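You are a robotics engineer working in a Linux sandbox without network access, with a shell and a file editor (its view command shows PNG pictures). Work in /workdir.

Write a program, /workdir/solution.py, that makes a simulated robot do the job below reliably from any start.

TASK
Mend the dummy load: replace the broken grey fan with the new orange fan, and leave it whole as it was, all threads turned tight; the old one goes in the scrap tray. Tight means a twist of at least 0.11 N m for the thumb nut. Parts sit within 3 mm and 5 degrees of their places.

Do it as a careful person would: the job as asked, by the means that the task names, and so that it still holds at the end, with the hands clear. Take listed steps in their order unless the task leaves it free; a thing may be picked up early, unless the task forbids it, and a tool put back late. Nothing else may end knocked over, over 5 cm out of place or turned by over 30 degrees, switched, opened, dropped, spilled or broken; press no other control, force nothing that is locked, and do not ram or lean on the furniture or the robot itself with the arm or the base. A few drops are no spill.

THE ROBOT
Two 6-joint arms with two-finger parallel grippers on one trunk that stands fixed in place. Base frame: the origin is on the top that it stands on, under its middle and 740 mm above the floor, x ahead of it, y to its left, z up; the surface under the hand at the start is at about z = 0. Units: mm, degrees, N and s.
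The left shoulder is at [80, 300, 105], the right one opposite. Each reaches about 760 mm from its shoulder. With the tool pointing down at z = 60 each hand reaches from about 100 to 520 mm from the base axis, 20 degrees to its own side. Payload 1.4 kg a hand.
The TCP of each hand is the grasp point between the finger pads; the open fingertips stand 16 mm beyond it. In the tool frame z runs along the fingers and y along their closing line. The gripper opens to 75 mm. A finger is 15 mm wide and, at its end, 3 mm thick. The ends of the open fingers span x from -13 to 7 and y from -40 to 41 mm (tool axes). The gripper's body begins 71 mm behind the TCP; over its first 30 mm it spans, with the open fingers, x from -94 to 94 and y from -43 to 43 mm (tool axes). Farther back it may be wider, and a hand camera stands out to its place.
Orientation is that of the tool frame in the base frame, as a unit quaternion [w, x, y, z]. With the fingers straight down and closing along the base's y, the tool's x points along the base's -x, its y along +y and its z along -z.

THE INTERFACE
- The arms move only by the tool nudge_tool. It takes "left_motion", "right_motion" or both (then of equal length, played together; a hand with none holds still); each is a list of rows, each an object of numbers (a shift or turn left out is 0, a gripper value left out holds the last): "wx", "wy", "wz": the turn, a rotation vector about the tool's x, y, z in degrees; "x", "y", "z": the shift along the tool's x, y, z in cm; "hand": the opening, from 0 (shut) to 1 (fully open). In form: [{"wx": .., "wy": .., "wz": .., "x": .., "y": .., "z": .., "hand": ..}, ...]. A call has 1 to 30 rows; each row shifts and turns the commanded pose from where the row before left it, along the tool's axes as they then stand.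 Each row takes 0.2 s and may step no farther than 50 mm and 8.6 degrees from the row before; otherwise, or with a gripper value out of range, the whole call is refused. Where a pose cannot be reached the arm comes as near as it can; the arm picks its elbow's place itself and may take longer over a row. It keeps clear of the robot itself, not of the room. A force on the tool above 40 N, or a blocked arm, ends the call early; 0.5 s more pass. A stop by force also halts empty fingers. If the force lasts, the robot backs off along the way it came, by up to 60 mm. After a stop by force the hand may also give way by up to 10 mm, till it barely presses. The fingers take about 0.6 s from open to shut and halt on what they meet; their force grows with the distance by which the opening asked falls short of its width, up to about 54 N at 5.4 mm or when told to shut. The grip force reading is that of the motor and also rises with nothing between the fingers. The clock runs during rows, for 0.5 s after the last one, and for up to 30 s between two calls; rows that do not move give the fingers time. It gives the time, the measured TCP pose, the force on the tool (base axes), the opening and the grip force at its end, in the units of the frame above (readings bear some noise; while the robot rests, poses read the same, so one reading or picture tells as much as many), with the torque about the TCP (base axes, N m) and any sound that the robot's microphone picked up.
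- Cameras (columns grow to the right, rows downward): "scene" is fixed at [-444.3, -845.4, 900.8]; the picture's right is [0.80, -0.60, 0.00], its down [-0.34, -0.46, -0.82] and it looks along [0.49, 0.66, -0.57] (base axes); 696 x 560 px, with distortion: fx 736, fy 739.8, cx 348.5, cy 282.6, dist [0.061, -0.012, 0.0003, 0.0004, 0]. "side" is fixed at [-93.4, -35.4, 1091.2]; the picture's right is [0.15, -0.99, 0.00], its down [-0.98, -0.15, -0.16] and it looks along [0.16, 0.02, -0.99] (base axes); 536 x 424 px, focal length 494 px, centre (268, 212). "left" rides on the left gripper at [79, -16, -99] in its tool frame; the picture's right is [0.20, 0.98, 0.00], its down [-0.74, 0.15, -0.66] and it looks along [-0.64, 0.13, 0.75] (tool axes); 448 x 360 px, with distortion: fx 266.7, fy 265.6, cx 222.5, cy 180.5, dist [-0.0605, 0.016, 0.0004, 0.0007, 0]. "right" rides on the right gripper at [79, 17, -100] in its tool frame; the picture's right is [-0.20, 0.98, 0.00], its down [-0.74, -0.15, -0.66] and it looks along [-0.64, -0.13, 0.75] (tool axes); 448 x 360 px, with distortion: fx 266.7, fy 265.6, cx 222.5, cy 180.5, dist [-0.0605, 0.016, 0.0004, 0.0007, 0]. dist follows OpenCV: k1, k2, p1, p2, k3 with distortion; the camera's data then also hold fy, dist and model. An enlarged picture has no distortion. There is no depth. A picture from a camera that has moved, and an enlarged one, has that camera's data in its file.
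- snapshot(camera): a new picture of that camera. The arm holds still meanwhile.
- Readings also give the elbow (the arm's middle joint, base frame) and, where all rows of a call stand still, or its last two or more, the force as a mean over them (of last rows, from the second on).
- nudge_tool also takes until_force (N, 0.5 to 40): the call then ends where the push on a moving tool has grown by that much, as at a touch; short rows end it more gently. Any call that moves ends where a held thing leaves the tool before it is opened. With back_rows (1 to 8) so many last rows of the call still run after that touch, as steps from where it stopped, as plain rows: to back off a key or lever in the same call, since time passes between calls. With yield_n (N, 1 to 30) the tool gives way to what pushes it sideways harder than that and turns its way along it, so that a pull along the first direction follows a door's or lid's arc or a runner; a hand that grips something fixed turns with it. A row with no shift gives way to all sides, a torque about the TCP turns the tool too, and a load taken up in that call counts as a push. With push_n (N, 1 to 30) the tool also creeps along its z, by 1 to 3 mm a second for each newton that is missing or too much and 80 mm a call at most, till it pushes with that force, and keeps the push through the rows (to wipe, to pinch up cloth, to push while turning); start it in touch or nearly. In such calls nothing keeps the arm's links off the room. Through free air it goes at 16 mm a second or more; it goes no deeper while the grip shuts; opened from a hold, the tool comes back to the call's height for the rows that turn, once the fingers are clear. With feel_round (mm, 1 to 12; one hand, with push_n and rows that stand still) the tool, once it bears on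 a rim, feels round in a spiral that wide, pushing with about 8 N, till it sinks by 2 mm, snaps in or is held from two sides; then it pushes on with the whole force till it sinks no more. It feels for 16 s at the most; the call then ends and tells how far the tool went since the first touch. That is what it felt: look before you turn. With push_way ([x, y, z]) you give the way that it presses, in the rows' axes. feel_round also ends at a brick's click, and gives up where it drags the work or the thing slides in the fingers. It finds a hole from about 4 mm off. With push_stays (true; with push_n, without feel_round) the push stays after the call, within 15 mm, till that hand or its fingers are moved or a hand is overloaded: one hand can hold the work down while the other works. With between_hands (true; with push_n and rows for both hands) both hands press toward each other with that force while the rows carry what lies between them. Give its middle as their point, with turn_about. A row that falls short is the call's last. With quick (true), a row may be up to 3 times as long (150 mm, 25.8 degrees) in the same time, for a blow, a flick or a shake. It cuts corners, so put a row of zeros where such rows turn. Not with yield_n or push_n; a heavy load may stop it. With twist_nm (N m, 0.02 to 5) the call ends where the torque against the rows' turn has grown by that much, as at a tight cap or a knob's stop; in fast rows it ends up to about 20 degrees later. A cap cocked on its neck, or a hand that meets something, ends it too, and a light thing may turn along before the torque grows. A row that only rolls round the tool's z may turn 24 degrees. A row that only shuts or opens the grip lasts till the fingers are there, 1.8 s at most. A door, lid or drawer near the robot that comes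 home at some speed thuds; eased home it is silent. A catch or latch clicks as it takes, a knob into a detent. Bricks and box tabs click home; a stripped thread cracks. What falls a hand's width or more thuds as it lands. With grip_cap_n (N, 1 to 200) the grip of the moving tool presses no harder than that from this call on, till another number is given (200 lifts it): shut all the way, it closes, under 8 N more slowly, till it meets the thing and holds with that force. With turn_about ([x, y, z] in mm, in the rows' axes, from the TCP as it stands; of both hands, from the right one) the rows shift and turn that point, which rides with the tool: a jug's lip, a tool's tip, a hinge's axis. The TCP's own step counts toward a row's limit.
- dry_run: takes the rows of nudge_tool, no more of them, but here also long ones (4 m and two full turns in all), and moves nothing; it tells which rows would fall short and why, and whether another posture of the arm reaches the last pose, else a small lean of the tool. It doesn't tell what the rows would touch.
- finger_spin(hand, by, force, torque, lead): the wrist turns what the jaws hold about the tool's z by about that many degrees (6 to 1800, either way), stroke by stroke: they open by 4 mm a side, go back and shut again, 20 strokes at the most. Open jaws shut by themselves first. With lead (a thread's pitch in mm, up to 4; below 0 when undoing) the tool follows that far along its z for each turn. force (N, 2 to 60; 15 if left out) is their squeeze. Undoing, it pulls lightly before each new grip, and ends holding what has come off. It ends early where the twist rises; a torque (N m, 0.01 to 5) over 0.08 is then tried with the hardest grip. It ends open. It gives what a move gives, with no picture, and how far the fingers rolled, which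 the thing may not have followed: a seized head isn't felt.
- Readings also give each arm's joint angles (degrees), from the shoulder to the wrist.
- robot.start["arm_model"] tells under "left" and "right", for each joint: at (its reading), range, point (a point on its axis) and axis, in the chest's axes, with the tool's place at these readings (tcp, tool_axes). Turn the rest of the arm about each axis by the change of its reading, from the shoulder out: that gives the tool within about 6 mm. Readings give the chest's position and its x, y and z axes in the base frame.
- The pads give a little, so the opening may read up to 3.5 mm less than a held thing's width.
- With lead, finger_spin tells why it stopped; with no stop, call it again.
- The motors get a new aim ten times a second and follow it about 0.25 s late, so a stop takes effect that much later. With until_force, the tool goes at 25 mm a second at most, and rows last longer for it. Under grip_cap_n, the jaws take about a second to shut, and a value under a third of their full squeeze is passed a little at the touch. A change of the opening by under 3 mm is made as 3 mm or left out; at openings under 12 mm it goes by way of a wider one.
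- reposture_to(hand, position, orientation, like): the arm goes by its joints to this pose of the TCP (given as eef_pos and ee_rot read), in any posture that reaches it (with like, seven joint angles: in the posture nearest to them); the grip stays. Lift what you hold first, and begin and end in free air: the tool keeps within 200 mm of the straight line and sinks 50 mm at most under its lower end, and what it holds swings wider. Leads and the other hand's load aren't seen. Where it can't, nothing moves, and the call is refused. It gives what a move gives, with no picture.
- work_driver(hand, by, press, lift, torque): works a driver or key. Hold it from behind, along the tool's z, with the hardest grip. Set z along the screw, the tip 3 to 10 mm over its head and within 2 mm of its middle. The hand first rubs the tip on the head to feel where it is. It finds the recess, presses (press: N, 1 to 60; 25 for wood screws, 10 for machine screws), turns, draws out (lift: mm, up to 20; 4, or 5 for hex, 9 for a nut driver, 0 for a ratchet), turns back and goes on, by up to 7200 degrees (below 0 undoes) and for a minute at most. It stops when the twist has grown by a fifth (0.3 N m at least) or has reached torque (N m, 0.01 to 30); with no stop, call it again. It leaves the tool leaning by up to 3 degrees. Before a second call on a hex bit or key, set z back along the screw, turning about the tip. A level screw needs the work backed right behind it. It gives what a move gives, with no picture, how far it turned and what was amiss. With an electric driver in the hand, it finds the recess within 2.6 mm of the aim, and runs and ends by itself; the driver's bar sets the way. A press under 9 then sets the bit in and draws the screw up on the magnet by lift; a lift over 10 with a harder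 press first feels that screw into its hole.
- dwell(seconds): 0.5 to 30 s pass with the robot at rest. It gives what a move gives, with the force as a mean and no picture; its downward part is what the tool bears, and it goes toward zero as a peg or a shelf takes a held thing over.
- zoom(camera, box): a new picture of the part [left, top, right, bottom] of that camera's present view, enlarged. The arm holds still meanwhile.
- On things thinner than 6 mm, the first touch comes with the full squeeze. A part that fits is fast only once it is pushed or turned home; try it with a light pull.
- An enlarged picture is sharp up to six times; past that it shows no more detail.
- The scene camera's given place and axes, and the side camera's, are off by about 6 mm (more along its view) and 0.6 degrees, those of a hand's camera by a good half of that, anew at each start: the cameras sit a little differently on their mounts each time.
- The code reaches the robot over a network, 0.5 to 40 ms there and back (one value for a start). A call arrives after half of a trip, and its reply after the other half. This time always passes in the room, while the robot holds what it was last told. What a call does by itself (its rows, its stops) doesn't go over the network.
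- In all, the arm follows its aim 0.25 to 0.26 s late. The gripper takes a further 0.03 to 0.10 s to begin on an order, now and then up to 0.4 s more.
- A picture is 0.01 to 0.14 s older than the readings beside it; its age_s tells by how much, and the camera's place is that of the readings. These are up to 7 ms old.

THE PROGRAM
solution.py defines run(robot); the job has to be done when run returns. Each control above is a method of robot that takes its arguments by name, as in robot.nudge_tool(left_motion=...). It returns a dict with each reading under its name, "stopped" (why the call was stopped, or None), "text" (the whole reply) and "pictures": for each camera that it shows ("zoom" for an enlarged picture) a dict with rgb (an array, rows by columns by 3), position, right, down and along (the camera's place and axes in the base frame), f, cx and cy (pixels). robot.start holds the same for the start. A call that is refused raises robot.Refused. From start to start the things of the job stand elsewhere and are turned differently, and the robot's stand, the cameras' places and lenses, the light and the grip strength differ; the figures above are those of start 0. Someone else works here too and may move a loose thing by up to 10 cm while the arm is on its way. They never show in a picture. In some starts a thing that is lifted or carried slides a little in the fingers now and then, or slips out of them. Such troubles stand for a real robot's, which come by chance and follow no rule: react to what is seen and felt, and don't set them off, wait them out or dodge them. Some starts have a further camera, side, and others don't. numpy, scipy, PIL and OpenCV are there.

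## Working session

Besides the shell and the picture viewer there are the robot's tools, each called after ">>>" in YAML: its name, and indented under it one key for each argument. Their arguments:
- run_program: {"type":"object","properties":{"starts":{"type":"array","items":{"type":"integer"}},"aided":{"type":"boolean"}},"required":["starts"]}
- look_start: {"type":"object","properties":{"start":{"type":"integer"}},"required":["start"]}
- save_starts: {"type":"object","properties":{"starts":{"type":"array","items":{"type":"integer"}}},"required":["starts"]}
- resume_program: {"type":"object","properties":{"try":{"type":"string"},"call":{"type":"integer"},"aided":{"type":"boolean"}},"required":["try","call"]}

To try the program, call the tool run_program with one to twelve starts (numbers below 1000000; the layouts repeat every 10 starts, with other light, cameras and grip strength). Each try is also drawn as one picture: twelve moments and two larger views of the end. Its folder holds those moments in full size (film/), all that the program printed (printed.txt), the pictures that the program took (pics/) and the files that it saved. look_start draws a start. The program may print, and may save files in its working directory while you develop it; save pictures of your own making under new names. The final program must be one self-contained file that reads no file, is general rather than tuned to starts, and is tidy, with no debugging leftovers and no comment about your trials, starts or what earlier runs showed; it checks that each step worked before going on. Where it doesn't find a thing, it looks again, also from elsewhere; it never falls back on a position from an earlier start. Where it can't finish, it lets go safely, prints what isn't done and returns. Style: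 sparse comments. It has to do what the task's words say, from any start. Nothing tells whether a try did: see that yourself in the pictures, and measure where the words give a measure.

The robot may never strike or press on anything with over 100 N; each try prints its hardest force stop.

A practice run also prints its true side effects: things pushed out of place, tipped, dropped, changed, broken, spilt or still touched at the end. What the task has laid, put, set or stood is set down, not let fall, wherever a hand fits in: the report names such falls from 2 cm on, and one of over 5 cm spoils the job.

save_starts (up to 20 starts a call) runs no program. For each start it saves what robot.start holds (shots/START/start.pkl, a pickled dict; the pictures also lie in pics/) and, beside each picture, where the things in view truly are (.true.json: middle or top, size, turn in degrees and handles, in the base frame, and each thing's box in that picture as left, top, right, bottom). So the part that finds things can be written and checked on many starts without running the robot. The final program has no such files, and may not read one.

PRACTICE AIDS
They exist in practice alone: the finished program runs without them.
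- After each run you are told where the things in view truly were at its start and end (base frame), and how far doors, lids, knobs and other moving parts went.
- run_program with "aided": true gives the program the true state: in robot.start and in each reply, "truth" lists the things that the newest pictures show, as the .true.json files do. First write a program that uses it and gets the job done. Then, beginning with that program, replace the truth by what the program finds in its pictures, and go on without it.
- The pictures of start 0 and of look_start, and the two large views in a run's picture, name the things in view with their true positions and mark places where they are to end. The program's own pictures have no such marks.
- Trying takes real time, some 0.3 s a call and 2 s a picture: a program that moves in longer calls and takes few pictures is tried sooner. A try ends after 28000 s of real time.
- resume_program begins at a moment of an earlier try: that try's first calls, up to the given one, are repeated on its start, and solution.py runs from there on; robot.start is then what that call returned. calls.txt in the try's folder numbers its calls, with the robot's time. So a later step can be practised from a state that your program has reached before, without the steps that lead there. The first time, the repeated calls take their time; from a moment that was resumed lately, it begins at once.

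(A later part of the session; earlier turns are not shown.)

>>> run_program:
  starts: [1]
  aided: true

```text
start 1: the program ran to its end; ended at 236 s after 24 calls; force stops 0; side effects: none; picture: runs/008_start1/film.png
truly, at the start (base frame, mm): dummy load middle [171.0, 69.0, 41.0], turned -62.0 degrees; new orange fan middle [101.0, -149.0, 13.0], turned -140.0 degrees; white fan guard middle [171.0, 69.0, 81.0], turned -62.0 degrees; thumb nut middle [137.0, 79.0, 88.0], turned -62.0 degrees; thumb nut middle [205.0, 58.0, 88.0], turned -62.0 degrees; broken grey fan middle [168.0, 67.0, 61.0], turned -62.0 degrees; scrap tray top [236.0, 324.0, 4.0], turned -78.0 degrees; scrap tray middle [236.0, 324.0, 14.0], turned -78.0 degrees; fan leaflet middle [449.0, 195.0, 133.0], turned -94.0 degrees
truly, at the end (base frame, mm): dummy load middle [171.0, 69.0, 41.0], turned -62.0 degrees; new orange fan middle [101.0, -149.0, 13.0], turned -140.0 degrees; white fan guard middle [171.0, 69.0, 81.0], turned -62.0 degrees; thumb nut middle [137.0, 79.0, 88.0], turned -62.0 degrees; thumb nut middle [205.0, 58.0, 92.0], turned -8.0 degrees; broken grey fan middle [168.0, 67.0, 61.0], turned -62.0 degrees; scrap tray top [236.0, 324.0, 4.0], turned -78.0 degrees; fan leaflet middle [449.0, 195.0, 133.0], turned -94.0 degrees; scrap tray middle [236.0, 324.0, 14.0], turned -78.0 degrees
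0, 'strokes': 6}
_rot: [-0.003, -0.002, 1.0, 0.005]
right_wrist_force: [-0.8, 1.0, -0.3]
right_mean force: [0.02, -0.19, 0.0]
right_moment: [-0.03, 0.03, 0.02]
right_gripper_width: 75.0
right_grip_force: 0.1
right_joint angles: [0.7, 25.2, 0.0, 73.7, 81.5, 89.4, 0.5]
right_elbow: [192.0, -298.0, 344.0]
chest position: [-0.2, -0.1, 104.9]
chest axes: [[1.0, 0.0, 0.0], [0.0, 1.0, 0.0], [0.0, 0.0, 1.0]]
fingers rolled: -791.0
strokes: 6
#19 [  1.76   0.61  -0.62  -0.03   1.36 -53.15]
#20 [{'name': 'thumb nut', 'centre': [137.0, 79.0, 88.0], 'size': [21.0, 21.0, 24.0], 'yaw': -62.0, 'tilt': 0, 'foot_top_z': [76.0, 100.0]}, {'name': 'thumb nut', 'centre': [205.0, 58.0, 89.0], 'size': [21.0, 21.0, 24.0], 'yaw': -16.0, 'tilt': 0, 'foot_top_z': [77.0, 101.0]}]
   #21 finger_spin {'by': -1800, 'lead': -0.7, 'force': 20} w=75.0 {'fingers rolled': -550.0, 'strokes': 4}
ot: [-0.003, -0.002, 1.0, 0.005]
right_wrist_force: [0.3, -0.1, -0.4]
right_mean force: [0.05, -0.22, -0.09]
right_moment: [0.02, 0.01, -0.01]
right_gripper_width: 75.0
right_grip_force: 0.0
right_joint angles: [0.7, 25.2, 0.0, 73.7, 81.5, 89.4, 0.5]
right_elbow: [192.0, -298.0, 344.0]
chest position: [-0.2, -0.1, 104.9]
chest axes: [[1.0, 0.0, 0.0], [0.0, 1.0, 0.0], [0.0, 0.0, 1.0]]
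fingers rolled: -550.0
strokes: 4
#21 [  1.48   1.82  -0.81  -0.74   1.99 -63.54]
#22 [{'name': 'thumb nut', 'centre': [137.0, 79.0, 88.0], 'size': [21.0, 21.0, 24.0], 'yaw': -62.0, 'tilt': 0, 'foot_top_z': [76.0, 100.0]}, {'name': 'thumb nut', 'centre': [205.0, 58.0, 91.0], 'size': [21.0, 21.0, 24.0], 'yaw': 173.0, 'tilt': 0, 'foot_top_z': [79.0, 103.0]}]
   #23 finger_spin {'by': -1800, 'lead': -0.7, 'force': 20} w=51.5 {'fingers rolled': -540.0, 'strokes': 4}
rot: [-0.003, -0.001, 1.0, 0.005]
right_wrist_force: [0.0, 0.1, -0.3]
right_mean force: [0.06, -0.03, -0.02]
right_moment: [-0.03, 0.05, 0.03]
right_gripper_width: 75.0
right_grip_force: 0.1
right_joint angles: [0.6, 25.2, 0.0, 73.7, 81.5, 89.4, 0.5]
right_elbow: [192.0, -298.0, 344.0]
chest position: [-0.2, -0.1, 104.9]
chest axes: [[1.0, 0.0, 0.0], [0.0, 1.0, 0.0], [0.0, 0.0, 1.0]]
fingers rolled: -540.0
strokes: 4
#23 [  2.13   1.87  -0.55  -0.99   2.93 -60.36]
#24 [{'name': 'thumb nut', 'centre': [137.0, 79.0, 88.0], 'size': [21.0, 21.0, 24.0], 'yaw': -62.0, 'tilt': 0, 'foot_top_z': [76.0, 100.0]}, {'name': 'thumb nut', 'centre': [205.0, 58.0, 92.0], 'size': [21.0, 21.0, 24.0], 'yaw': -8.0, 'tilt': 0, 'foot_top_z': [80.0, 104.0]}]
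== checkpoint b call 24 t=236
```

```bash
cd /workdir; d=$(ls -d runs/* | tail -1); head -12 $d/printed.txt | cut -c1-260; cut -c1-230 $d/moves.txt | tail -32
```

```text
#4 calib 0.8710382456220872
#6 [ 0.28  0.1  -0.14 -0.13  0.84  0.49] [173.37  67.97 -62.72]
#8 [ 0.34  0.11 -0.19 -0.06  0.95  0.55] [173.38  68.13 -62.54]
#11 122 True [-0.23  0.17  0.87  0.21 -0.08  0.28] [-0.26  0.41  1.11  0.17 -0.12  0.12] [0.4  0.85 0.9  0.65 0.72 0.8  0.4  1.05 1.04 0.75 0.72 0.73]
#15 107 True [ 0.49 -0.21  0.42  0.02  0.38  0.11] [-1.   -0.93  0.53  0.01  0.42 -0.2 ] [0.4  0.85 0.9  0.68 0.62 0.71 0.4  0.97 1.04 0.78 0.7  0.7 ]
#18 107 True [-0.21  0.09  0.36 -0.09 -0.04  0.23] [-0.13  0.08 -0.03  0.04 -0.17  0.16] [0.4  0.81 0.9  0.68 0.59 0.71 0.4  0.97 1.04 0.77 0.7  0.7 ]
== checkpoint a call 18 t=16
   #19 finger_spin {'by': -1800, 'lead': -0.7, 'force': 20} w=31.5 {'fingers rolled': -791.0, 'strokes': 6}
_rot: [-0.003, -0.002, 1.0, 0.005]
right_wrist_force: [-0.8, 1.0, -0.3]
right_mean force: [0.02, -0.19, 0.0]
right_moment: [-0.03, 0.03, 0.02]
#1 t=0.8 reposture_to left rows=0 {} p=[305.1, 294.8, 129.3] q=[0.7, 4.0, 0.0, 99.6, 76.8, 89.4, 0.9] F=[0.1, 0.1, -0.5] M=[0.0, 0.02, -0.01] w=75.0 g=0.1 {}
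#2 t=1.9 nudge_tool left rows=3 {} p=[304.6, 295.1, 149.4] q=[0.6, 4.4, 0.0, 94.6, 81.7, 89.4, 0.9] F=[-3.1, -0.8, -1.2] M=[-0.01, -0.03, 0.0] w=75.0 g=0.0 {}
  calib 0.8710382456220872
#5 t=5.4 nudge_tool left rows=14 {} p=[168.6, 62.0, 148.8] q=[65.7, 7.4, 0.0, 91.3, 81.3, 90.3, -0.3] F=[-1.3, 2.8, -2.0] M=[0.0, 0.03, 0.0] w=36.0 g=0.0 {}
    fit fits/0006_001_measure share=0.86 n=456 d=[ 2.4   5.34  0.02 -0.21  0.88 -2.95] sd=[0.06 0.08 0.18 0.06 0.05 0.06] cpu=0.9
  [ 0.28  0.1  -0.14 -0.13  0.84  0.49] [173.37  67.97 -62.72]
#7 t=8.5 nudge_tool left rows=8 {} p=[206.5, 57.5, 135.5] q=[53.8, 10.6, 0.0, 90.7, 78.8, 89.1, 30.5] F=[-0.4, 3.0, -1.8] M=[0.02, -0.03, -0.03] w=36.0 g=0.1 {}
    fit fits/0008_002_measure share=0.93 n=409 d=[-0.1  -0.17 -0.32 -0.19  0.15  0.37] sd=[0.05 0.03 0.12 0.05 0.05 0.05] cpu=0.2
  [ 0.34  0.11 -0.19 -0.06  0.95  0.55] [173.38  68.13 -62.54]
#9 t=9.9 nudge_tool left rows=3 {} p=[205.6, 58.4, 121.0] q=[53.6, 10.3, 0.0, 94.4, 75.6, 88.8, 30.9] F=[2.0, -2.8, 1.9] M=[0.07, 0.01, -0.02] w=36.0 g=0.1 {}
#10 t=10.8 nudge_tool left rows=2 {} p=[206.2, 57.9, 121.1] q=[53.6, 10.3, 0.0, 94.3, 75.4, 88.7, 30.4] F=[0.0, -0.4, -1.4] M=[0.01, 0.0, 0.04] w=36.0 g=0.2 {}
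    fit fits/0011_003_measure share=0.89 n=422 d=[-0.04  0.15  0.02 -0.14  0.05  0.03] sd=[0.05 0.03 0.12 0.04 0.05 0.05] cpu=0.0
  122 True [-0.23  0.17  0.87  0.21 -0.08  0.28] [-0.26  0.41  1.11  0.17 -0.12  0.12] [0.4  0.85 0.9  0.65 0.72 0.8  0.4  1.05 1.04 0.75 0.72 0.73]
#12 t=12.0 nudge_tool left rows=3 {} p=[205.5, 57.4, 106.7] q=[53.9, 10.4, 0.0, 97.5, 72.0, 89.0, 30.6] F=[0.3, -0.9, 1.5] M=[-0.02, 0.02, -0.02] w=36.0 g=0.1 {}
#13 t=13.0 nudge_tool left rows=2 {} p=[205.7, 59.4, 107.0] q=[53.9, 10.1, 0.0, 97.8, 72.1, 89.5, 31.0] F=[1.5, -2.3, 0.2] M=[-0.05, -0.02, -0.05] w=36.0 g=0.0 {}
#14 t=14.0 nudge_tool left rows=2 {} p=[205.4, 58.5, 106.9] q=[53.9, 10.1, 0.0, 97.8, 72.0, 89.2, 30.7] F=[1.1, -1.8, 1.0] M=[0.04, -0.03, 0.03] w=36.0 g=0.1 {}
    fit fits/0015_004_measure share=0.88 n=424 d=[-1.5  -0.48  0.15 -0.1   0.08 -0.29] sd=[0.05 0.03 0.11 0.04 0.05 0.05] cpu=0.0
  107 True [ 0.49 -0.21  0.42  0.02  0.38  0.11] [-1.   -0.93  0.53  0.01  0.42 -0.2 ] [0.4  0.85 0.9  0.68 0.62 0.71 0.4  0.97 1.04 0.78 0.7  0.7 ]
#16 t=15.0 nudge_tool left rows=2 {} p=[203.6, 58.3, 108.3] q=[54.0, 10.3, 0.0, 97.3, 72.6, 88.7, 30.5] F=[-1.3, 2.9, -0.8] M=[0.0, -0.04, 0.06] w=36.0 g=0.1 {}
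#17 t=15.9 nudge_tool left rows=2 {} p=[204.7, 57.4, 107.0] q=[54.0, 10.5, 0.0, 97.3, 72.4, 88.9, 30.4] F=[-1.2, 2.4, -0.3] M=[0.02, 0.01, -0.01] w=36.0 g=0.0 {}
    fit fits/0018_005_measure share=0.89 n=431 d=[-0.89 -0.23 -0.35  0.04 -0.06 -0.28] sd=[0.05 0.03 0.1  0.04 0.05 0.05] cpu=0.0
  107 True [-0.21  0.09  0.36 -0.09 -0.04  0.23] [-0.13  0.08 -0.03  0.04 -0.17  0.16] [0.4  0.81 0.9  0.68 0.59 0.71 0.4  0.97 1.04 0.77 0.7  0.7 ]
#19 t=93.5 finger_spin left rows=0 {'by': -1800, 'lead': -0.7, 'force': 20} p=[202.3, 56.8, 107.7] q=[51.0, 3.0, 0.0, 105.4, 71.5, 90.3, 80.7] F=[0.7, 0.7, 0.1] M=[0.0, 0.03, 0.02] w=31.5 g=0.0 {'fingers rolled': -791.0, 'strokes'
  [  1.76   0.61  -0.62  -0.03   1.36 -53.15]
  [{'name': 'thumb nut', 'centre': [137.0, 79.0, 88.0], 'size': [21.0, 21.0, 24.0], 'yaw': -62.0, 'tilt': 0, 'foot_top_z': [76.0, 100.0]}, {'name': 'thumb nut', 'centre': [205.0, 58.0, 89.0], 'size': [21.0, 21.0, 24.0], 'yaw': -16
#21 t=167.8 finger_spin left rows=0 {'by': -1800, 'lead': -0.7, 'force': 20} p=[202.3, 55.7, 107.9] q=[51.4, 2.2, 0.0, 106.1, 72.3, 91.0, 91.5] F=[0.4, -1.0, -0.9] M=[0.02, 0.01, 0.02] w=75.0 g=0.1 {'fingers rolled': -550.0, 'stro
  [  1.48   1.82  -0.81  -0.74   1.99 -63.54]
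  [{'name': 'thumb nut', 'centre': [137.0, 79.0, 88.0], 'size': [21.0, 21.0, 24.0], 'yaw': -62.0, 'tilt': 0, 'foot_top_z': [76.0, 100.0]}, {'name': 'thumb nut', 'centre': [205.0, 58.0, 91.0], 'size': [21.0, 21.0, 24.0], 'yaw': 173
#23 t=235.8 finger_spin left rows=0 {'by': -1800, 'lead': -0.7, 'force': 20} p=[201.8, 55.7, 107.6] q=[52.1, 2.7, 0.0, 105.5, 72.5, 91.9, 89.0] F=[0.2, -0.1, 0.3] M=[-0.01, -0.01, 0.01] w=51.5 g=0.1 {'fingers rolled': -540.0, 'str
  [  2.13   1.87  -0.55  -0.99   2.93 -60.36]
  [{'name': 'thumb nut', 'centre': [137.0, 79.0, 88.0], 'size': [21.0, 21.0, 24.0], 'yaw': -62.0, 'tilt': 0, 'foot_top_z': [76.0, 100.0]}, {'name': 'thumb nut', 'centre': [205.0, 58.0, 92.0], 'size': [21.0, 21.0, 24.0], 'yaw': -8.
```

```bash
cd /workdir; ls; ls dev runs; wc -l dev/*.py; cat dev/p0_head.py dev/p1_vision.py
```

```text
__pycache__
dev
pics
runs
shots
solution.py
start0
v
dev:
asm.py
ba.py
base0.py
build
harness.py
kin.py
mk
p0_head.py
p1_vision.py
p2_models.py
p3_chain.py
p4_arm.py
p5_world.py
resF.pkl
resL.pkl
resL2.pkl
t.py
t2.py
tri.py
util.py
x1.py

runs:
002_start1
003_start1
004_start10
005_start1
006_start1
006_start6
007_start3
008_start1
    5 dev/asm.py
   31 dev/ba.py
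   46 dev/base0.py
   59 dev/harness.py
   22 dev/kin.py
   89 dev/p0_head.py
  287 dev/p1_vision.py
   81 dev/p2_models.py
   50 dev/p3_chain.py
  183 dev/p4_arm.py
   90 dev/p5_world.py
   41 dev/t.py
   41 dev/t2.py
   30 dev/tri.py
   28 dev/util.py
   36 dev/x1.py
 1119 total
"""Replaces the fan of the dummy load.

The fixed cameras tell roughly where things are. Every grasp and every fit is then guided by the hand's
camera: edge models of the parts are fitted to its pictures, which gives their poses relative to the fingers.
Lengths are in mm, angles in degrees, poses are 4x4 matrices in the base frame.
"""
import itertools

import cv2
import numpy as np
from scipy.spatial import ConvexHull
from scipy.spatial.transform import Rotation

norm = np.linalg.norm
UP = np.array([0.0, 0.0, 1.0])


class Trouble(Exception):
    pass


# ---------------------------------------------------------------- geometry

def rot(w):
    return cv2.Rodrigues(np.radians(np.asarray(w, float)))[0]


def rotvec(R):
    return np.degrees(Rotation.from_matrix(R[:3, :3]).as_rotvec())


def pose(p=(0, 0, 0), R=None):
    T = np.eye(4)
    T[:3, 3] = p
    if R is not None:
        T[:3, :3] = R
    return T


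def flat(x, y, z=0.0, yaw=0.0):
    return pose((x, y, z), rot((0, 0, yaw)))


def down(x, y, z, yaw=0.0):
    return pose((x, y, z), rot((0, 0, yaw)) @ np.diag([-1.0, 1.0, -1.0]))


def inv(T):
    return pose(-T[:3, :3].T @ T[:3, 3], T[:3, :3].T)


def apply(T, P):
    return np.asarray(P, float) @ T[:3, :3].T + T[:3, 3]


def shifted(T, d):
    return pose(T[:3, 3] + d, T[:3, :3])


def turned(T, w, about):
    R = rot(w)
    return pose(about - R @ about, R) @ T


def gap(A, B):
    """Shift and turn that lead from pose A to pose B."""
    return np.r_[B[:3, 3] - A[:3, 3], rotvec(B[:3, :3] @ A[:3, :3].T)]


def yaw_of(T):
    return np.degrees(np.arctan2(T[1, 0] - T[0, 1], T[0, 0] + T[1, 1]))


def tilt_of(T):
    return np.degrees(np.arccos(np.clip(T[2, 2], -1, 1)))


def wrap(a, period=360.0):
    return (a + period / 2) % period - period / 2


def unit(v):
    return v / np.maximum(norm(v, axis=-1, keepdims=True), 1e-9)


def nearest_rotation(M):
    u, _, v = np.linalg.svd(M)
    return u @ v


# ---------------------------------------------------------------- pictures and edge models

class Picture:
    def __init__(self, data, T=None):
        self.rgb = np.asarray(data["rgb"], np.float32)
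        self.size = np.array(self.rgb.shape[1::-1])
        axes = np.array([data["right"], data["down"], data["along"]]).T
        self.T = pose(data["position"], nearest_rotation(axes)) if T is None else T
        self.f = np.array([data["f"], data.get("fy", data["f"])])
        self.c = np.array([data["cx"], data["cy"]]) - 0.5
        self.dist = np.array(data.get("dist", np.zeros(5)), float)
        self.smooth = cv2.GaussianBlur(self.rgb, (0, 0), 0.7)

    @property
    def eye(self):
        return self.T[:3, 3]

    def depth(self, P):
        return (P - self.eye) @ self.T[:3, 2]

    def project(self, P):
        Q = (np.asarray(P, float) - self.eye) @ self.T[:3, :3]
        x, y = np.moveaxis(np.clip(Q[..., :2] / np.maximum(Q[..., 2:], 1.0), -3, 3), -1, 0)
        k1, k2, p1, p2, k3 = self.dist
        r2 = np.minimum(x * x + y * y, 2.0)
        k = 1 + r2 * (k1 + r2 * (k2 + r2 * k3))
        return np.stack([x * k + 2 * p1 * x * y + p2 * (r2 + 2 * x * x),
                         y * k + 2 * p2 * x * y + p1 * (r2 + 2 * y * y)], -1) * self.f + self.c

    def ray(self, uv):
        q = ((np.asarray(uv, float) - self.c) / self.f).reshape(-1, 1, 2)
        q = cv2.undistortPoints(q, np.eye(3), self.dist).reshape(-1, 2)
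        return unit(np.c_[q, np.ones(len(q))] @ self.T[:3, :3].T).reshape(np.shape(uv)[:-1] + (3,))

    def at_height(self, uv, z):
        d = self.ray(uv)
        return self.eye + d * (z - self.eye[2]) / np.minimum(d[..., 2:], -1e-3)

    def inside(self, uv, margin=2):
        return np.all((uv >= margin) & (uv <= self.size - 1 - margin), -1)

    def colours(self, uv, image=None):
        m = np.asarray(uv, np.float32).reshape(len(uv), -1, 2)
        image = self.smooth if image is None else image
        out = cv2.remap(image, m, None, cv2.INTER_LINEAR, borderMode=cv2.BORDER_REPLICATE)
        return out.reshape(np.shape(uv)[:-1] + image.shape[2:])


class Solid:
    """A convex body, given by its corner points."""

    def __init__(self, points):
        self.points = np.asarray(points, float)
        self.planes = np.unique(ConvexHull(self.points).equations.round(5), axis=0)

    def crossed(self, eye, P, far=1.0, grow=0.0):
        """Which of the sight lines from eye to P (up to far times that length) pass through the body."""
        slope = (P - eye) @ self.planes[:, :3].T
        slope[np.abs(slope) < 1e-9] = 1e-9
        t = (grow - self.planes[:, 3] - self.planes[:, :3] @ eye) / slope
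        enter = np.where(slope < 0, t, 0).max(1)
        return enter < np.minimum(np.where(slope > 0, t, np.inf).min(1), far)

    def outline(self, eye, step):
        """Points on the silhouette, with its direction and the way inward."""
        middle = self.points.mean(0)
        w = unit(middle - eye)
        u = unit(np.cross(w, (0.31, 0.83, 0.46)))
        d = self.points - eye
        flatten = np.c_[d @ u, d @ np.cross(w, u)] / np.maximum(d @ w, 1.0)[:, None]
        a = self.points[cv2.convexHull((1000 * flatten).astype(np.float32), returnPoints=False)[:, 0]]
        e = np.roll(a, -1, 0) - a
        length = np.maximum(norm(e, axis=1), 1e-9)
        end = np.cumsum(length)
        s = np.arange(step / 2, end[-1], step)
        i = np.searchsorted(end, s)
        P = a[i] + e[i] * (1 - (end[i] - s) / length[i])[:, None]
        return P, unit(e[i]), unit(middle - P)


def box(x, y, z):
    return Solid(list(itertools.product(x, y, z)))


def circle(x, y, z, r, n):
    a = (np.arange(n) + 0.5) * 2 * np.pi / n
    return np.c_[x + r * np.cos(a), y + r * np.sin(a), np.full(n, float(z))]


def lathe(x, y, profile, n=32):
    return Solid(np.vstack([circle(x, y, z, r, n) for r, z in profile]))


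# How the colour changes across an edge, going inward; ANY takes each change.
BRIGHT = (0.58, 0.58, 0.58)
DARK = (-0.58, -0.58, -0.58)
WARM = (0.75, 0.0, -0.66)
REDDER = (0.85, -0.37, -0.37)
GREENER = (-0.75, 0.1, -0.65)
ANY = (0.0, 0.0, 0.0)


class Model:
    def __init__(self, centre=(0, 0, 0)):
        self.centre = np.array(centre, float)
        self.solids, self.outlines, self.see_through = [], [], []
        self.marks = np.zeros((0, 16))

    def body(self, solid, colour=None, step=3.0, weight=1.0, union=()):
        self.solids.append(solid)
        if colour is not None:
            self.outlines.append((solid, colour, step, weight, union))
        return solid

    def mark(self, P, along, inward, colour, weight=1.0, wall=0):
        """wall: 1 or -1 where a wall below the edge faces inward or outward; the edge counts while that is hidden."""
        columns = [np.broadcast_to(v, P.shape) for v in (P, along, inward, colour)]
        self.marks = np.vstack([self.marks, np.c_[np.hstack(columns), np.full(len(P), weight), wall * columns[2]]])

    def line(self, a, b, inward, colour, step=3.0, weight=1.0, wall=0):
        a, b = np.array(a, float), np.array(b, float)
        n = max(1, round(norm(b - a) / step))
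        self.mark(a + np.outer((np.arange(n) + 0.5) / n, b - a), unit(b - a), inward, colour, weight, wall)

    def rectangle(self, x, y, z, colour, step=3.0, weight=1.0, wall=0):
        for i, sign in ((0, 1), (1, -1)):
            self.line((x[0], y[i], z), (x[1], y[i], z), (0, sign, 0), colour, step, weight, wall)
            self.line((x[i], y[0], z), (x[i], y[1], z), (sign, 0, 0), colour, step, weight, wall)

    def ring(self, x, y, z, r, colour, n, weight=1.0, wall=0):
        P = circle(x, y, z, r, n)
        inward = unit((x, y, z) - P)
        self.mark(P, np.cross(inward, UP), inward, colour, weight, wall)

    def plus(self, other, T):
        """This model with another one standing at T."""
        both = Model(self.centre)
        moved = {s: Solid(apply(T, s.points)) for s in other.solids}
        both.solids = self.solids + list(moved.values())
        both.see_through = self.see_through + [moved[s] for s in other.see_through]
        both.outlines = self.outlines + [(moved[s], c, step, w, [moved[u] for u in union])
                                         for s, c, step, w, union in other.outlines]
        m, R = other.marks, T[:3, :3].T
        both.marks = np.vstack([self.marks, np.c_[apply(T, m[:, :3]), m[:, 3:6] @ R, m[:, 6:9] @ R, m[:, 9:13],
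                                                 m[:, 13:] @ R]])
        return both

    def edges(self, X, eye, others=()):
        """The edge points that are in sight: place, direction, way inward, colour change, weight."""
        e = apply(inv(X), eye)
        rows = [self.marks[np.sum(self.marks[:, 13:] * unit(e - self.marks[:, :3]), 1) < 0.05, :13]]
        for solid, colour, step, weight, union in self.outlines:
            P, along, inward = solid.outline(e, step)
            free = np.ones(len(P), bool)
            for s in union:
                if s is not solid:
                    free &= ~s.crossed(e, P, np.inf, 0.3)
            rows.append(np.c_[P, along, inward, np.tile((*colour, weight), (len(P), 1))][free])
        E = np.vstack(rows)
        for s in self.solids:
            hidden = s.crossed(e, E[:, :3], 1.0, -0.25)
            if s in self.see_through:
                hidden &= (E[:, :3] @ s.planes[:, :3].T + s.planes[:, 3]).max(1) > -0.2
            E = E[~hidden]
        for model, Y in others:
            Z = inv(Y) @ X
            for s in model.solids:
                E = E[~s.crossed(apply(Z, e), apply(Z, E[:, :3]), 1.0, 1.0)]
        return E


def in_picture(pic, E, X, margin=2):
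    """The edge points that lie in the picture, their pixels and their inward normals there."""
    P = apply(X, E[:, :3])
    uv = pic.project(P)
    t = pic.project(P + 0.2 * E[:, 3:6] @ X[:3, :3].T) - uv
    n = unit(t[:, ::-1] * (1, -1))
    n *= np.where(np.sum(n * (pic.project(P + 0.2 * E[:, 6:9] @ X[:3, :3].T) - uv), 1) < 0, -1, 1)[:, None]
    keep = pic.inside(uv, margin) & (pic.depth(P) > 20) & (norm(t, axis=1) * pic.depth(P) > 0.03 * pic.f[0])
    return E[keep], uv[keep], n[keep]


def response(change, colour):
    return np.where(np.any(colour, -1), np.sum(change * colour, -1), 0.7 * norm(change, axis=-1))


def find_edges(pic, E, uv, n, reach):
    """Seeks each edge along its normal: how far off it lies, and how clear it is (0 to 1)."""
    s = np.arange(-np.ceil(reach) - 2, np.ceil(reach) + 2.1, 0.5)
    line = uv[:, None] + s[:, None] * n[:, None]
    side = (n[:, ::-1] * (1, -1))[:, None]
    profile = sum(pic.colours(line + k * side) for k in (-1.2, 0, 1.2)) / 3
    r = response(profile[:, 4:] - profile[:, :-4], E[:, None, 9:12])
    s = s[2:-2]
    peak = (r[:, 1:-1] >= r[:, :-2]) & (r[:, 1:-1] > r[:, 2:])
    merit = np.where(peak, np.sqrt(np.maximum(r[:, 1:-1], 0)) * np.exp(-0.7 * (s[1:-1] / reach) ** 2), 0)
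    i, k = np.arange(len(E)), merit.argmax(1) + 1
    a, b, c = r[i, k - 1], r[i, k], r[i, k + 1]
    offset = s[k] + 0.25 * np.clip((a - c) / np.minimum(a - 2 * b + c, -1e-6), -2, 2)
    return offset, np.where(merit.max(1) > 0, np.clip((b - 3.0) / 12.0, 0, 1), 0)


class Fit:
    """A model's pose X, the share of its edges that were found there, and the covariance of shift and turn."""

    def __init__(self, X, share=0.0, count=0, cov=None):
        self.X, self.share, self.count = X, share, count
        self.cov = np.eye(6) * 1e4 if cov is None else cov


def fit(pics, model, X, spread, reaches=(4, 2.5, 1.5, 1.0), others=(), prior=None):
    """Fits the model to pictures taken from one place. spread: the prior's covariance; reaches in mm."""
    prior = X if prior is None else prior
    prior_info = np.linalg.inv(spread if np.ndim(spread) == 2 else np.diag(np.square(spread)))
    at = pose(model.centre)
    for reach in reaches:
        seen = model.edges(X, pics[0].eye, others)
        scale = max(pics[0].depth(apply(X, model.centre)), 50.0)
        found = []
        for pic in pics:
            E, uv, n = in_picture(pic, seen, X)
            if len(E):
                px = max(reach * pic.f[0] / scale, 1.5)
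                offset, clear = find_edges(pic, E, uv, n, px)
                found.append((pic, E, uv + offset[:, None] * n, n, clear, px))
        count = sum(len(f[1]) for f in found)
        if count < 8:
            return Fit(X)
        for _ in range(4):
            H, g = prior_info.copy(), prior_info @ gap(X @ at, prior @ at)
            centre, good, total = apply(X, model.centre), 0.0, 0.0
            for pic, E, target, n, clear, px in found:
                P = apply(X, E[:, :3])
                uv = pic.project(P)
                G = np.stack([np.sum((pic.project(P + 0.1 * d) - uv) * n, 1) * 10 for d in np.eye(3)], 1)
                J = np.c_[G, np.radians(np.cross(P - centre, G))]
                r = np.sum((target - uv) * n, 1)
                fine = np.hypot(0.5, 0.12 * pic.f[0] / scale)
                sigma = max(fine, 0.25 * px)
                w = 0.5 * E[:, 12] * clear / (1 + (r / sigma) ** 2) ** 2 / sigma ** 2
                H += (J.T * w) @ J
                g += (J.T * w) @ r
                good += np.sum(E[:, 12] * np.minimum(2 * clear, 1) * np.exp(-0.25 * (r / fine) ** 2))
                total += E[:, 12].sum()
            d = np.linalg.solve(H, g)
            X = shifted(turned(X, d[3:], centre), d[:3])
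    return Fit(X, good / total, count, np.linalg.inv(H))


def sweep(pic, model, poses, radius, others=(), keep=3):
    """Slides the model, in each of the poses, over the picture by up to radius (mm); gives the best matches."""
    scale = pic.f[0] / max(pic.depth(apply(poses[0], model.centre)), 50.0)
    step = max(1.0, 0.8 * scale, radius * scale / 30)
    image = cv2.GaussianBlur(pic.rgb, (0, 0), 0.8 * step)
    gx, gy = (cv2.Sobel(image, cv2.CV_32F, *d, scale=step / 4) for d in ((1, 0), (0, 1)))
    gradient = np.concatenate([gx, gy], 2)
    k = int(radius * scale / step)
    grid = np.stack(np.meshgrid(np.arange(-k, k + 1), np.arange(-k, k + 1)), -1) * step
    matches = []
    for X in poses:
        E, uv, n = in_picture(pic, model.edges(X, pic.eye, others), X, -radius * scale / 2)
        if len(E) < 8:
            continue
        pick = np.linspace(0, len(E) - 1, min(len(E), 260)).astype(int)
        E, uv, n = E[pick], uv[pick], n[pick].astype(np.float32)
        at = np.rint(uv[:, None] + grid.reshape(1, -1, 2)).astype(int)
        ok = pic.inside(at, 1)
        G = gradient[np.clip(at[..., 1], 0, pic.size[1] - 1), np.clip(at[..., 0], 0, pic.size[0] - 1)]
        nx, ny = n[:, :1, None], n[:, 1:, None]
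        across = response(G[..., :3] * nx + G[..., 3:] * ny, E[:, None, 9:12].astype(np.float32))
        along = norm(G[..., 3:] * nx - G[..., :3] * ny, axis=-1)
        r = np.clip((across - 0.7 * along) / 14, 0, 1) * ok
        score = (E[:, 12] @ r / (0.7 * E[:, 12] @ ok + 0.3 * E[:, 12].sum())).reshape(grid.shape[:2]).astype(np.float32)
        peaks = np.argwhere(score >= cv2.dilate(score, np.ones((5, 5))))
        middle = uv.mean(0)
        for i, j in sorted(peaks, key=lambda p: -score[tuple(p)])[:keep]:
            matches.append((score[i, j], X, middle, middle + grid[i, j]))
    best = []
    for score, X, a, b in sorted(matches, key=lambda m: -m[0]):
        Y = turned(X, np.degrees(np.cross(pic.ray(a), pic.ray(b))), pic.eye)
        if all(norm(gap(Y, Z) / (4, 4, 4, 8, 8, 8)) > 1 for Z in best):
            best.append(Y)
        if len(best) == keep:
            break
    return best
```

```bash
cd /workdir; cat dev/p2_models.py dev/p3_chain.py dev/p4_arm.py
```

```text
# ---------------------------------------------------------------- the parts

STUDS = ((25.0, 25.0), (-25.0, -25.0))
CORNERS = tuple(itertools.product((25.0, -25.0), repeat=2))
SINK_TOP, FAN_TOP, GUARD_TOP, STUD_TOP = 48.0, 73.0, 76.0, 82.0
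D = dict()


def load_model():
    m = Model((0, 0, 60))
    m.body(box((-85, 85), (-60, 60), (0, 7.5)))
    m.rectangle((-84.9, 84.9), (-59.9, 59.9), 7.5, (0.9, 0, 0.3), 6, 0.3)
    m.body(box((-75, 75), (-52, 52), (12.5, 13.5)), GREENER, 4)
    for y in (14, -6):
        m.body(box((-69.9, -48.2), (y - 4.45, y + 4.45), (13.5, 22.7)), BRIGHT, 4, 0.5)
    for y in (18, 0):
        m.body(lathe(60, y, ((5, 13.5), (5, 27.6)), 12))
        m.ring(60, y, 27.6, 3.5, BRIGHT, 8, 0.5)
    for x, y in itertools.product((-70, 70), (-47, 47)):
        m.ring(x, y, 14.9, 2.45, BRIGHT, 6, 0.5)
    m.body(box((-42, 42), (-30, 30), (13.5, SINK_TOP)))
    m.body(box((-11, 11), (-41.5, -30), (13.5, 48)))
    return m


def guard_model():
    m = Model((0, 0, 8))
    m.body(box((-30.1, 30.1), (-30.1, 30.1), (0, 3)), BRIGHT)
    m.body(lathe(0, 0, ((23, 3), (23, 15))))
    for x, y in CORNERS:
        m.ring(x, y, 3, 2.35, DARK, 8, 0.3)
    for inner, outer, n in ((5.0, 7.8, 12), (9.7, 12.3, 20), (14.2, 16.8, 28), (18.65, 21.0, 36)):
        m.ring(0, 0, 15, inner, BRIGHT, n - 4, 0.8, -1)
        m.ring(0, 0, 15, outer, DARK, n, 0.8, 1)
    return m


def nut_model():
    m = Model((0, 0, 18))
    pieces = [lathe(0, 0, ((9.4, 14.3), (10.1, 15), (10.1, 23), (9.4, 24)), 48),
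              lathe(0, 0, ((4.5, 2), (4.5, 14.3))), lathe(0, 0, ((6.2, 0), (6.2, 3.5), (4.5, 5.5)))]
    for s in pieces:
        m.body(s, WARM, 1.5, 1.0, pieces)
    m.ring(0, 0, 24, 2.1, DARK, 12)
    return m


def fan_model(orange):
    m = Model((0, 0, 15))
    frame, plug = box((-30, 30), (-30, 30), (0, 25)), box((-6.75, 6.75), (-36.9, -30), (0, 15))
    m.body(frame, DARK, 3, 1.0, (plug,))
    m.see_through.append(frame)
    m.body(plug, BRIGHT, 2, 1.0, (frame,))
    m.rectangle((-30, 30), (-30, 30), 25, ANY, 3, 0.5)
    for x, y in CORNERS:
        m.ring(x, y, 24.1, 2.55, DARK, 10, 1.0, -1)
        m.ring(x, y, 25, 3.2, DARK, 10, 0.7, 1)
    if orange:
        m.ring(0, 0, 25, 28.2, WARM, 48, 0.7, 1)
        m.ring(0, 0, 21.7, 12.5, BRIGHT, 28, 1.0, -1)
        for k in range(7):
            R = rot((0, 0, 21.2 + k * 360 / 7))
            m.line(R @ (14, 0, 21.9), R @ (25, 1.7, 21.9), R @ (0, -1, 0), (0.9, 0.3, 0), 2.0)
    return m


def fingers_model(width):
    # z, front x, back x, inner y at the front and at the back, outer y
    levels = ((16, 5.9, -4, 0, 0, 2.65), (13.3, 6.4, -7.9, 0, 0, 3.0), (-10.9, 6.4, -26.4, 0, 0, 7.3),
              (-42, 6.9, -56.9, 1.5, 2.8, 19.7), (-66, 7, -95, 1.5, 3, 26))
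    m = Model()
    for side in (1, -1):
        rings = [[(x, side * (width / 2 + y), z) for x, y in ((front, a), (front, out), (back, b), (back, out))]
                 for z, front, back, a, b, out in levels]
        pieces = [Solid(rings[0] + rings[1] + rings[2]), Solid(rings[2] + rings[3]), Solid(rings[3] + rings[4])]
        m.body(pieces[0], DARK, 1.0, 1.0, pieces)
        m.body(pieces[1], DARK, 2.0, 0.7, pieces)
        m.body(pieces[2])
    return m


# ---------------------------------------------------------------- arms

JOINTS = [0, 1, 3, 4, 5, 6]


class Chain:
    def __init__(self, model, chest):
        self.at = np.array(model["at"])[JOINTS]
        self.limits = np.array(model["range"])[JOINTS]
        self.points = np.array(model["point"])[JOINTS] + chest
        self.axes = unit(np.array(model["axis"])[JOINTS])
        self.tool = pose(np.array(model["tcp"]) + chest, nearest_rotation(np.array(model["tool_axes"]).T))
        self.base = self.points[0, :2]

    def state(self, q):
        """The tool's pose and its Jacobian (per degree)."""
        T, axes, points = np.eye(4), np.zeros((6, 3)), np.zeros((6, 3))
        for i in range(6):
            axes[i], points[i] = T[:3, :3] @ self.axes[i], apply(T, self.points[i])
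            T = T @ turned(np.eye(4), self.axes[i] * (q[i] - self.at[i]), self.points[i])
        T = T @ self.tool
        return T, np.vstack([np.radians(np.cross(axes, T[:3, 3] - points)).T, axes.T])

    def forward(self, q):
        return self.state(q)[0]

    def bearing(self, p):
        return np.degrees(np.arctan2(p[1] - self.base[1], p[0] - self.base[0]))

    def solve(self, T, q=None):
        """Joint angles for the pose, whatever the limits; None if the arm is too short."""
        if q is None:
            bearing = self.bearing(T[:3, 3])
            roll = wrap(np.degrees(np.arctan2(-T[1, 0], -T[0, 0])) - bearing)
            q = (bearing * self.axes[0, 2], 15, 90, 75, 90, roll * np.sign(self.axes[5, 2]))
        q = np.array(q, float)
        for _ in range(25):
            F, J = self.state(q)
            e = gap(F, T)
            if np.abs(e).max() < 0.005:
                return q
            d = np.linalg.solve(J.T @ J + 1e-4 * np.eye(6), J.T @ e)
            q += d * min(1, 25 / np.abs(d).max())
        return None

    def slack(self, q):
        """Degrees left to the nearest joint limit."""
        return -90.0 if q is None else min((q - self.limits[:, 0]).min(), (self.limits[:, 1] - q).min())


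def carried_to(J, tool, point):
    """The tool's Jacobian, for a point that rides with the tool."""
    return np.vstack([J[:3] + np.radians(np.cross(J[3:].T, point - tool[:3, 3])).T, J[3:]])


class Arm:
    """One arm. Its true joint angles are the read ones plus offsets, which the cameras find out."""

    def __init__(self, robot, side):
        self.robot, self.side = robot, side
        start = robot.start
        self.chain = Chain(start["arm_model"][side], np.array(start["chest position"]))
        self.offset = np.zeros(6)
        # How far the aim has to lead each joint, upward and downward, before friction lets it move.
        self.lead = np.array([[0.4, 0.85, 0.9, 0.65, 0.72, 0.8], [0.4, 1.05, 1.0, 0.75, 0.72, 0.85]])
        self.aim = None
        self.held = None
        self.note(start)
        self.view = Picture(start["pictures"][side])
        self.mount = inv(self.read) @ self.view.T
        self.calibrated = False

    def note(self, reply):
        w, x, y, z = reply[self.side + "_ee_rot"]
        self.reply = reply
        self.read = pose(reply[self.side + "_eef_pos"], Rotation.from_quat((x, y, z, w)).as_matrix())
        self.width = reply[self.side + "_gripper_width"]
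        q = np.array(reply[self.side + "_joint angles"])[JOINTS]
        F, J = self.chain.state(q)
        weight = np.array([25, 25, 25, 150, 150, 150])
        self.q = q + np.linalg.solve(J.T * weight @ J + 500 * np.eye(6), J.T * weight @ gap(F, self.read))
        return reply

    @property
    def joints(self):
        return self.q + self.offset

    @property
    def tool(self):
        return self.chain.forward(self.joints)

    def slack(self, q):
        return self.chain.slack(None if q is None else q - self.offset)

    def resync(self):
        """Sets the aim, which cannot be read, to where the arm is."""
        T = self.chain.forward(self.q)
        x, y, z, w = Rotation.from_matrix(T[:3, :3]).as_quat().tolist()
        self.aim = self.q.copy()
        self.note(self.robot.reposture_to(hand=self.side, position=T[:3, 3].tolist(), orientation=[w, x, y, z],
                                          like=self.reply[self.side + "_joint angles"]))

    def nudge(self, rows, **options):
        reply = self.note(self.robot.nudge_tool(**{self.side + "_motion": rows}, **options))
        if reply["stopped"] or options.keys() - {"grip_cap_n"}:
            self.aim = None
        return reply["stopped"]

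    def play(self, aims, still=0, width=None, **options):
        """Takes the aim through these joint angles, a row for each. Tells why it was stopped, if it was."""
        rows, A = [], self.chain.forward(self.aim)
        for q in aims:
            B = self.chain.forward(q)
            while True:
                d, w = (B[:3, 3] - A[:3, 3]) @ A[:3, :3], rotvec(inv(A) @ B)
                n = np.ceil(max(norm(d) / 48, norm(w) / 8.4, 1e-6))
                rows.append(dict(zip(("x", "y", "z", "wx", "wy", "wz"), (np.r_[d / 10, w] / n).tolist())))
                A = A @ pose(d / n, rot(w / n))
                if n == 1:
                    break
        rows += [{"x": 0.0} for _ in range(still)]
        if width is not None:
            rows[0]["hand"] = float(np.clip(width / 75, 0, 1))
        if len(aims):
            self.aim = np.array(aims[-1])
        for i in range(0, len(rows), 30):
            stopped = self.nudge(rows[i:i + 30], **options)
            if stopped:
                return stopped

    def follow(self, path, still=1, **options):
        """Moves through true joint angles, the aim leading each joint by its friction."""
        if self.aim is None:
            self.resync()
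        before, at, aim, aims, way = self.q, self.q.copy(), self.aim.copy(), [], np.zeros(6)
        for q in path:
            q = np.clip(q - self.offset, self.chain.limits[:, 0] + 1.1, self.chain.limits[:, 1] - 1.1)
            moves = np.abs(q - at) > 0.04
            way = np.where(moves, np.sign(q - at), way)
            at = np.where(moves, q, at)
            aim = np.where(moves, q + np.where(way > 0, self.lead[0], -self.lead[1]),
                           np.clip(aim, at - 0.8 * self.lead[1], at + 0.8 * self.lead[0]))
            aims.append(aim)
        return self.play(aims, still, **options)

    def line(self, T, step=20.0, start=None):
        """True joint angles along the straight way to a tool pose."""
        q = self.joints if start is None else start
        A = self.chain.forward(q)
        e = gap(A, T)
        n = int(max(norm(e[:3]) / step, norm(e[3:]) / min(7.0, step / 2))) + 1
        path = []
        for k in np.arange(1, n + 1) / n:
            q = self.chain.solve(pose(A[:3, 3] + k * e[:3], rot(k * e[3:]) @ A[:3, :3]), q)
            if q is None:
                raise Trouble("a place is out of the arm's reach")
            path.append(q)
        return path

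    def go(self, T, step=20.0, **options):
        return self.follow(self.line(T, step), **options)

    def settle(self, T, within=(0.5, 0.5, 1.0, 0.6, 0.6, 0.6), point=(0, 0, 16), tries=5):
        """Brings a point of the tool close to its place at T, moving as few joints as will do."""
        within = np.array(within, float)
        subsets = [list(c) for n in range(1, 7) for c in itertools.combinations(range(6), n)]
        for attempt in range(tries + 1):
            tool, J = self.chain.state(self.joints)
            e = gap(tool @ pose(point), T @ pose(point)) / within
            if max(norm(e[:2]), abs(e[2]), norm(e[3:5]), abs(e[5])) < 1:
                return True
            if attempt == tries:
                return False
            J = carried_to(J, tool, apply(tool, point)) / within[:, None]
            options = []
            for s in subsets:
                d = np.linalg.solve(J[:, s].T @ J[:, s] + 0.01 * np.eye(len(s)), J[:, s].T @ e)
                options.append((np.sum((J[:, s] @ d - e) ** 2) + np.sum((0.09 * J[:, s]) ** 2), s, d))
            _, s, d = min(options, key=lambda o: o[0])
            before, goal = self.q, self.joints
            goal[s] += d
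            if self.follow([goal]):
                return False
            for j, step in zip(s, d):
                way = np.sign(step)
                if abs(step) > 0.04:
                    short = way * (goal[j] - self.joints[j])
                    stuck = way * (self.q[j] - before[j]) < 0.06
                    change = max(0.08, 0.6 * short) if stuck else 0.4 * short
                    self.lead[int(way < 0), j] = np.clip(self.lead[int(way < 0), j] + change, 0.25, 1.6)

    def grip(self, width, force=None):
        if self.aim is None:
            self.resync()
        self.play([], 1, width, **({} if force is None else {"grip_cap_n": force}))

    # The hand's camera

    def picture(self, points=None, margin=0.0):
        """A picture, enlarged to hold the points with a margin (mm) if any are given."""
        T = self.tool @ self.mount
        if points is None:
            return Picture(self.robot.snapshot(camera=self.side)["pictures"][self.side], T)
        self.view.T = T
        return enlarged(self.robot, self.side, self.view, points, margin, T)

    def calibrate(self):
        """Finds how the camera sits on the hand from where it sees the fingers."""
        nominal, fingers = self.mount, fingers_model(self.width)
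        pics = [self.picture(), self.picture(apply(self.tool, [(0, -48, 10), (0, 48, 10), (0, 0, -25)]), 8)]
        fits = [fit(pics, fingers, X, [3] * 3 + [0.3] * 3, (4, 3, 2, 1), prior=self.tool)
                for X in sweep(pics[0], fingers, [self.tool], 12)]
        best = max(fits, key=lambda f: f.share)
        if best.share > 0.6:
            self.mount, self.calibrated = inv(best.X) @ self.tool @ nominal, True
        return best.share

    def in_the_way(self):
        things = [(fingers_model(self.width), self.tool)]
        return things + ([(self.held.model, self.tool @ self.held.in_hand)] if self.held else [])


def enlarged(robot, camera, view, points, margin, T=None):
    points = np.asarray(points, float)
    uv = np.clip(view.project(points), 0, view.size)
    pad = margin * view.f[0] / max(view.depth(points).mean(), 50.0)
    low, high = np.maximum(uv.min(0) - pad, 0), np.minimum(uv.max(0) + pad, view.size)
    half = view.size / 2 * np.clip(((high - low) / view.size).max(), 1 / 6, 1)
    middle = np.clip((low + high) / 2, half, view.size - half)
    corners = np.clip(np.rint([middle - half, middle + half]), 0, view.size).astype(int)
    return Picture(robot.zoom(camera=camera, box=corners.ravel().tolist())["pictures"]["zoom"], T)
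```

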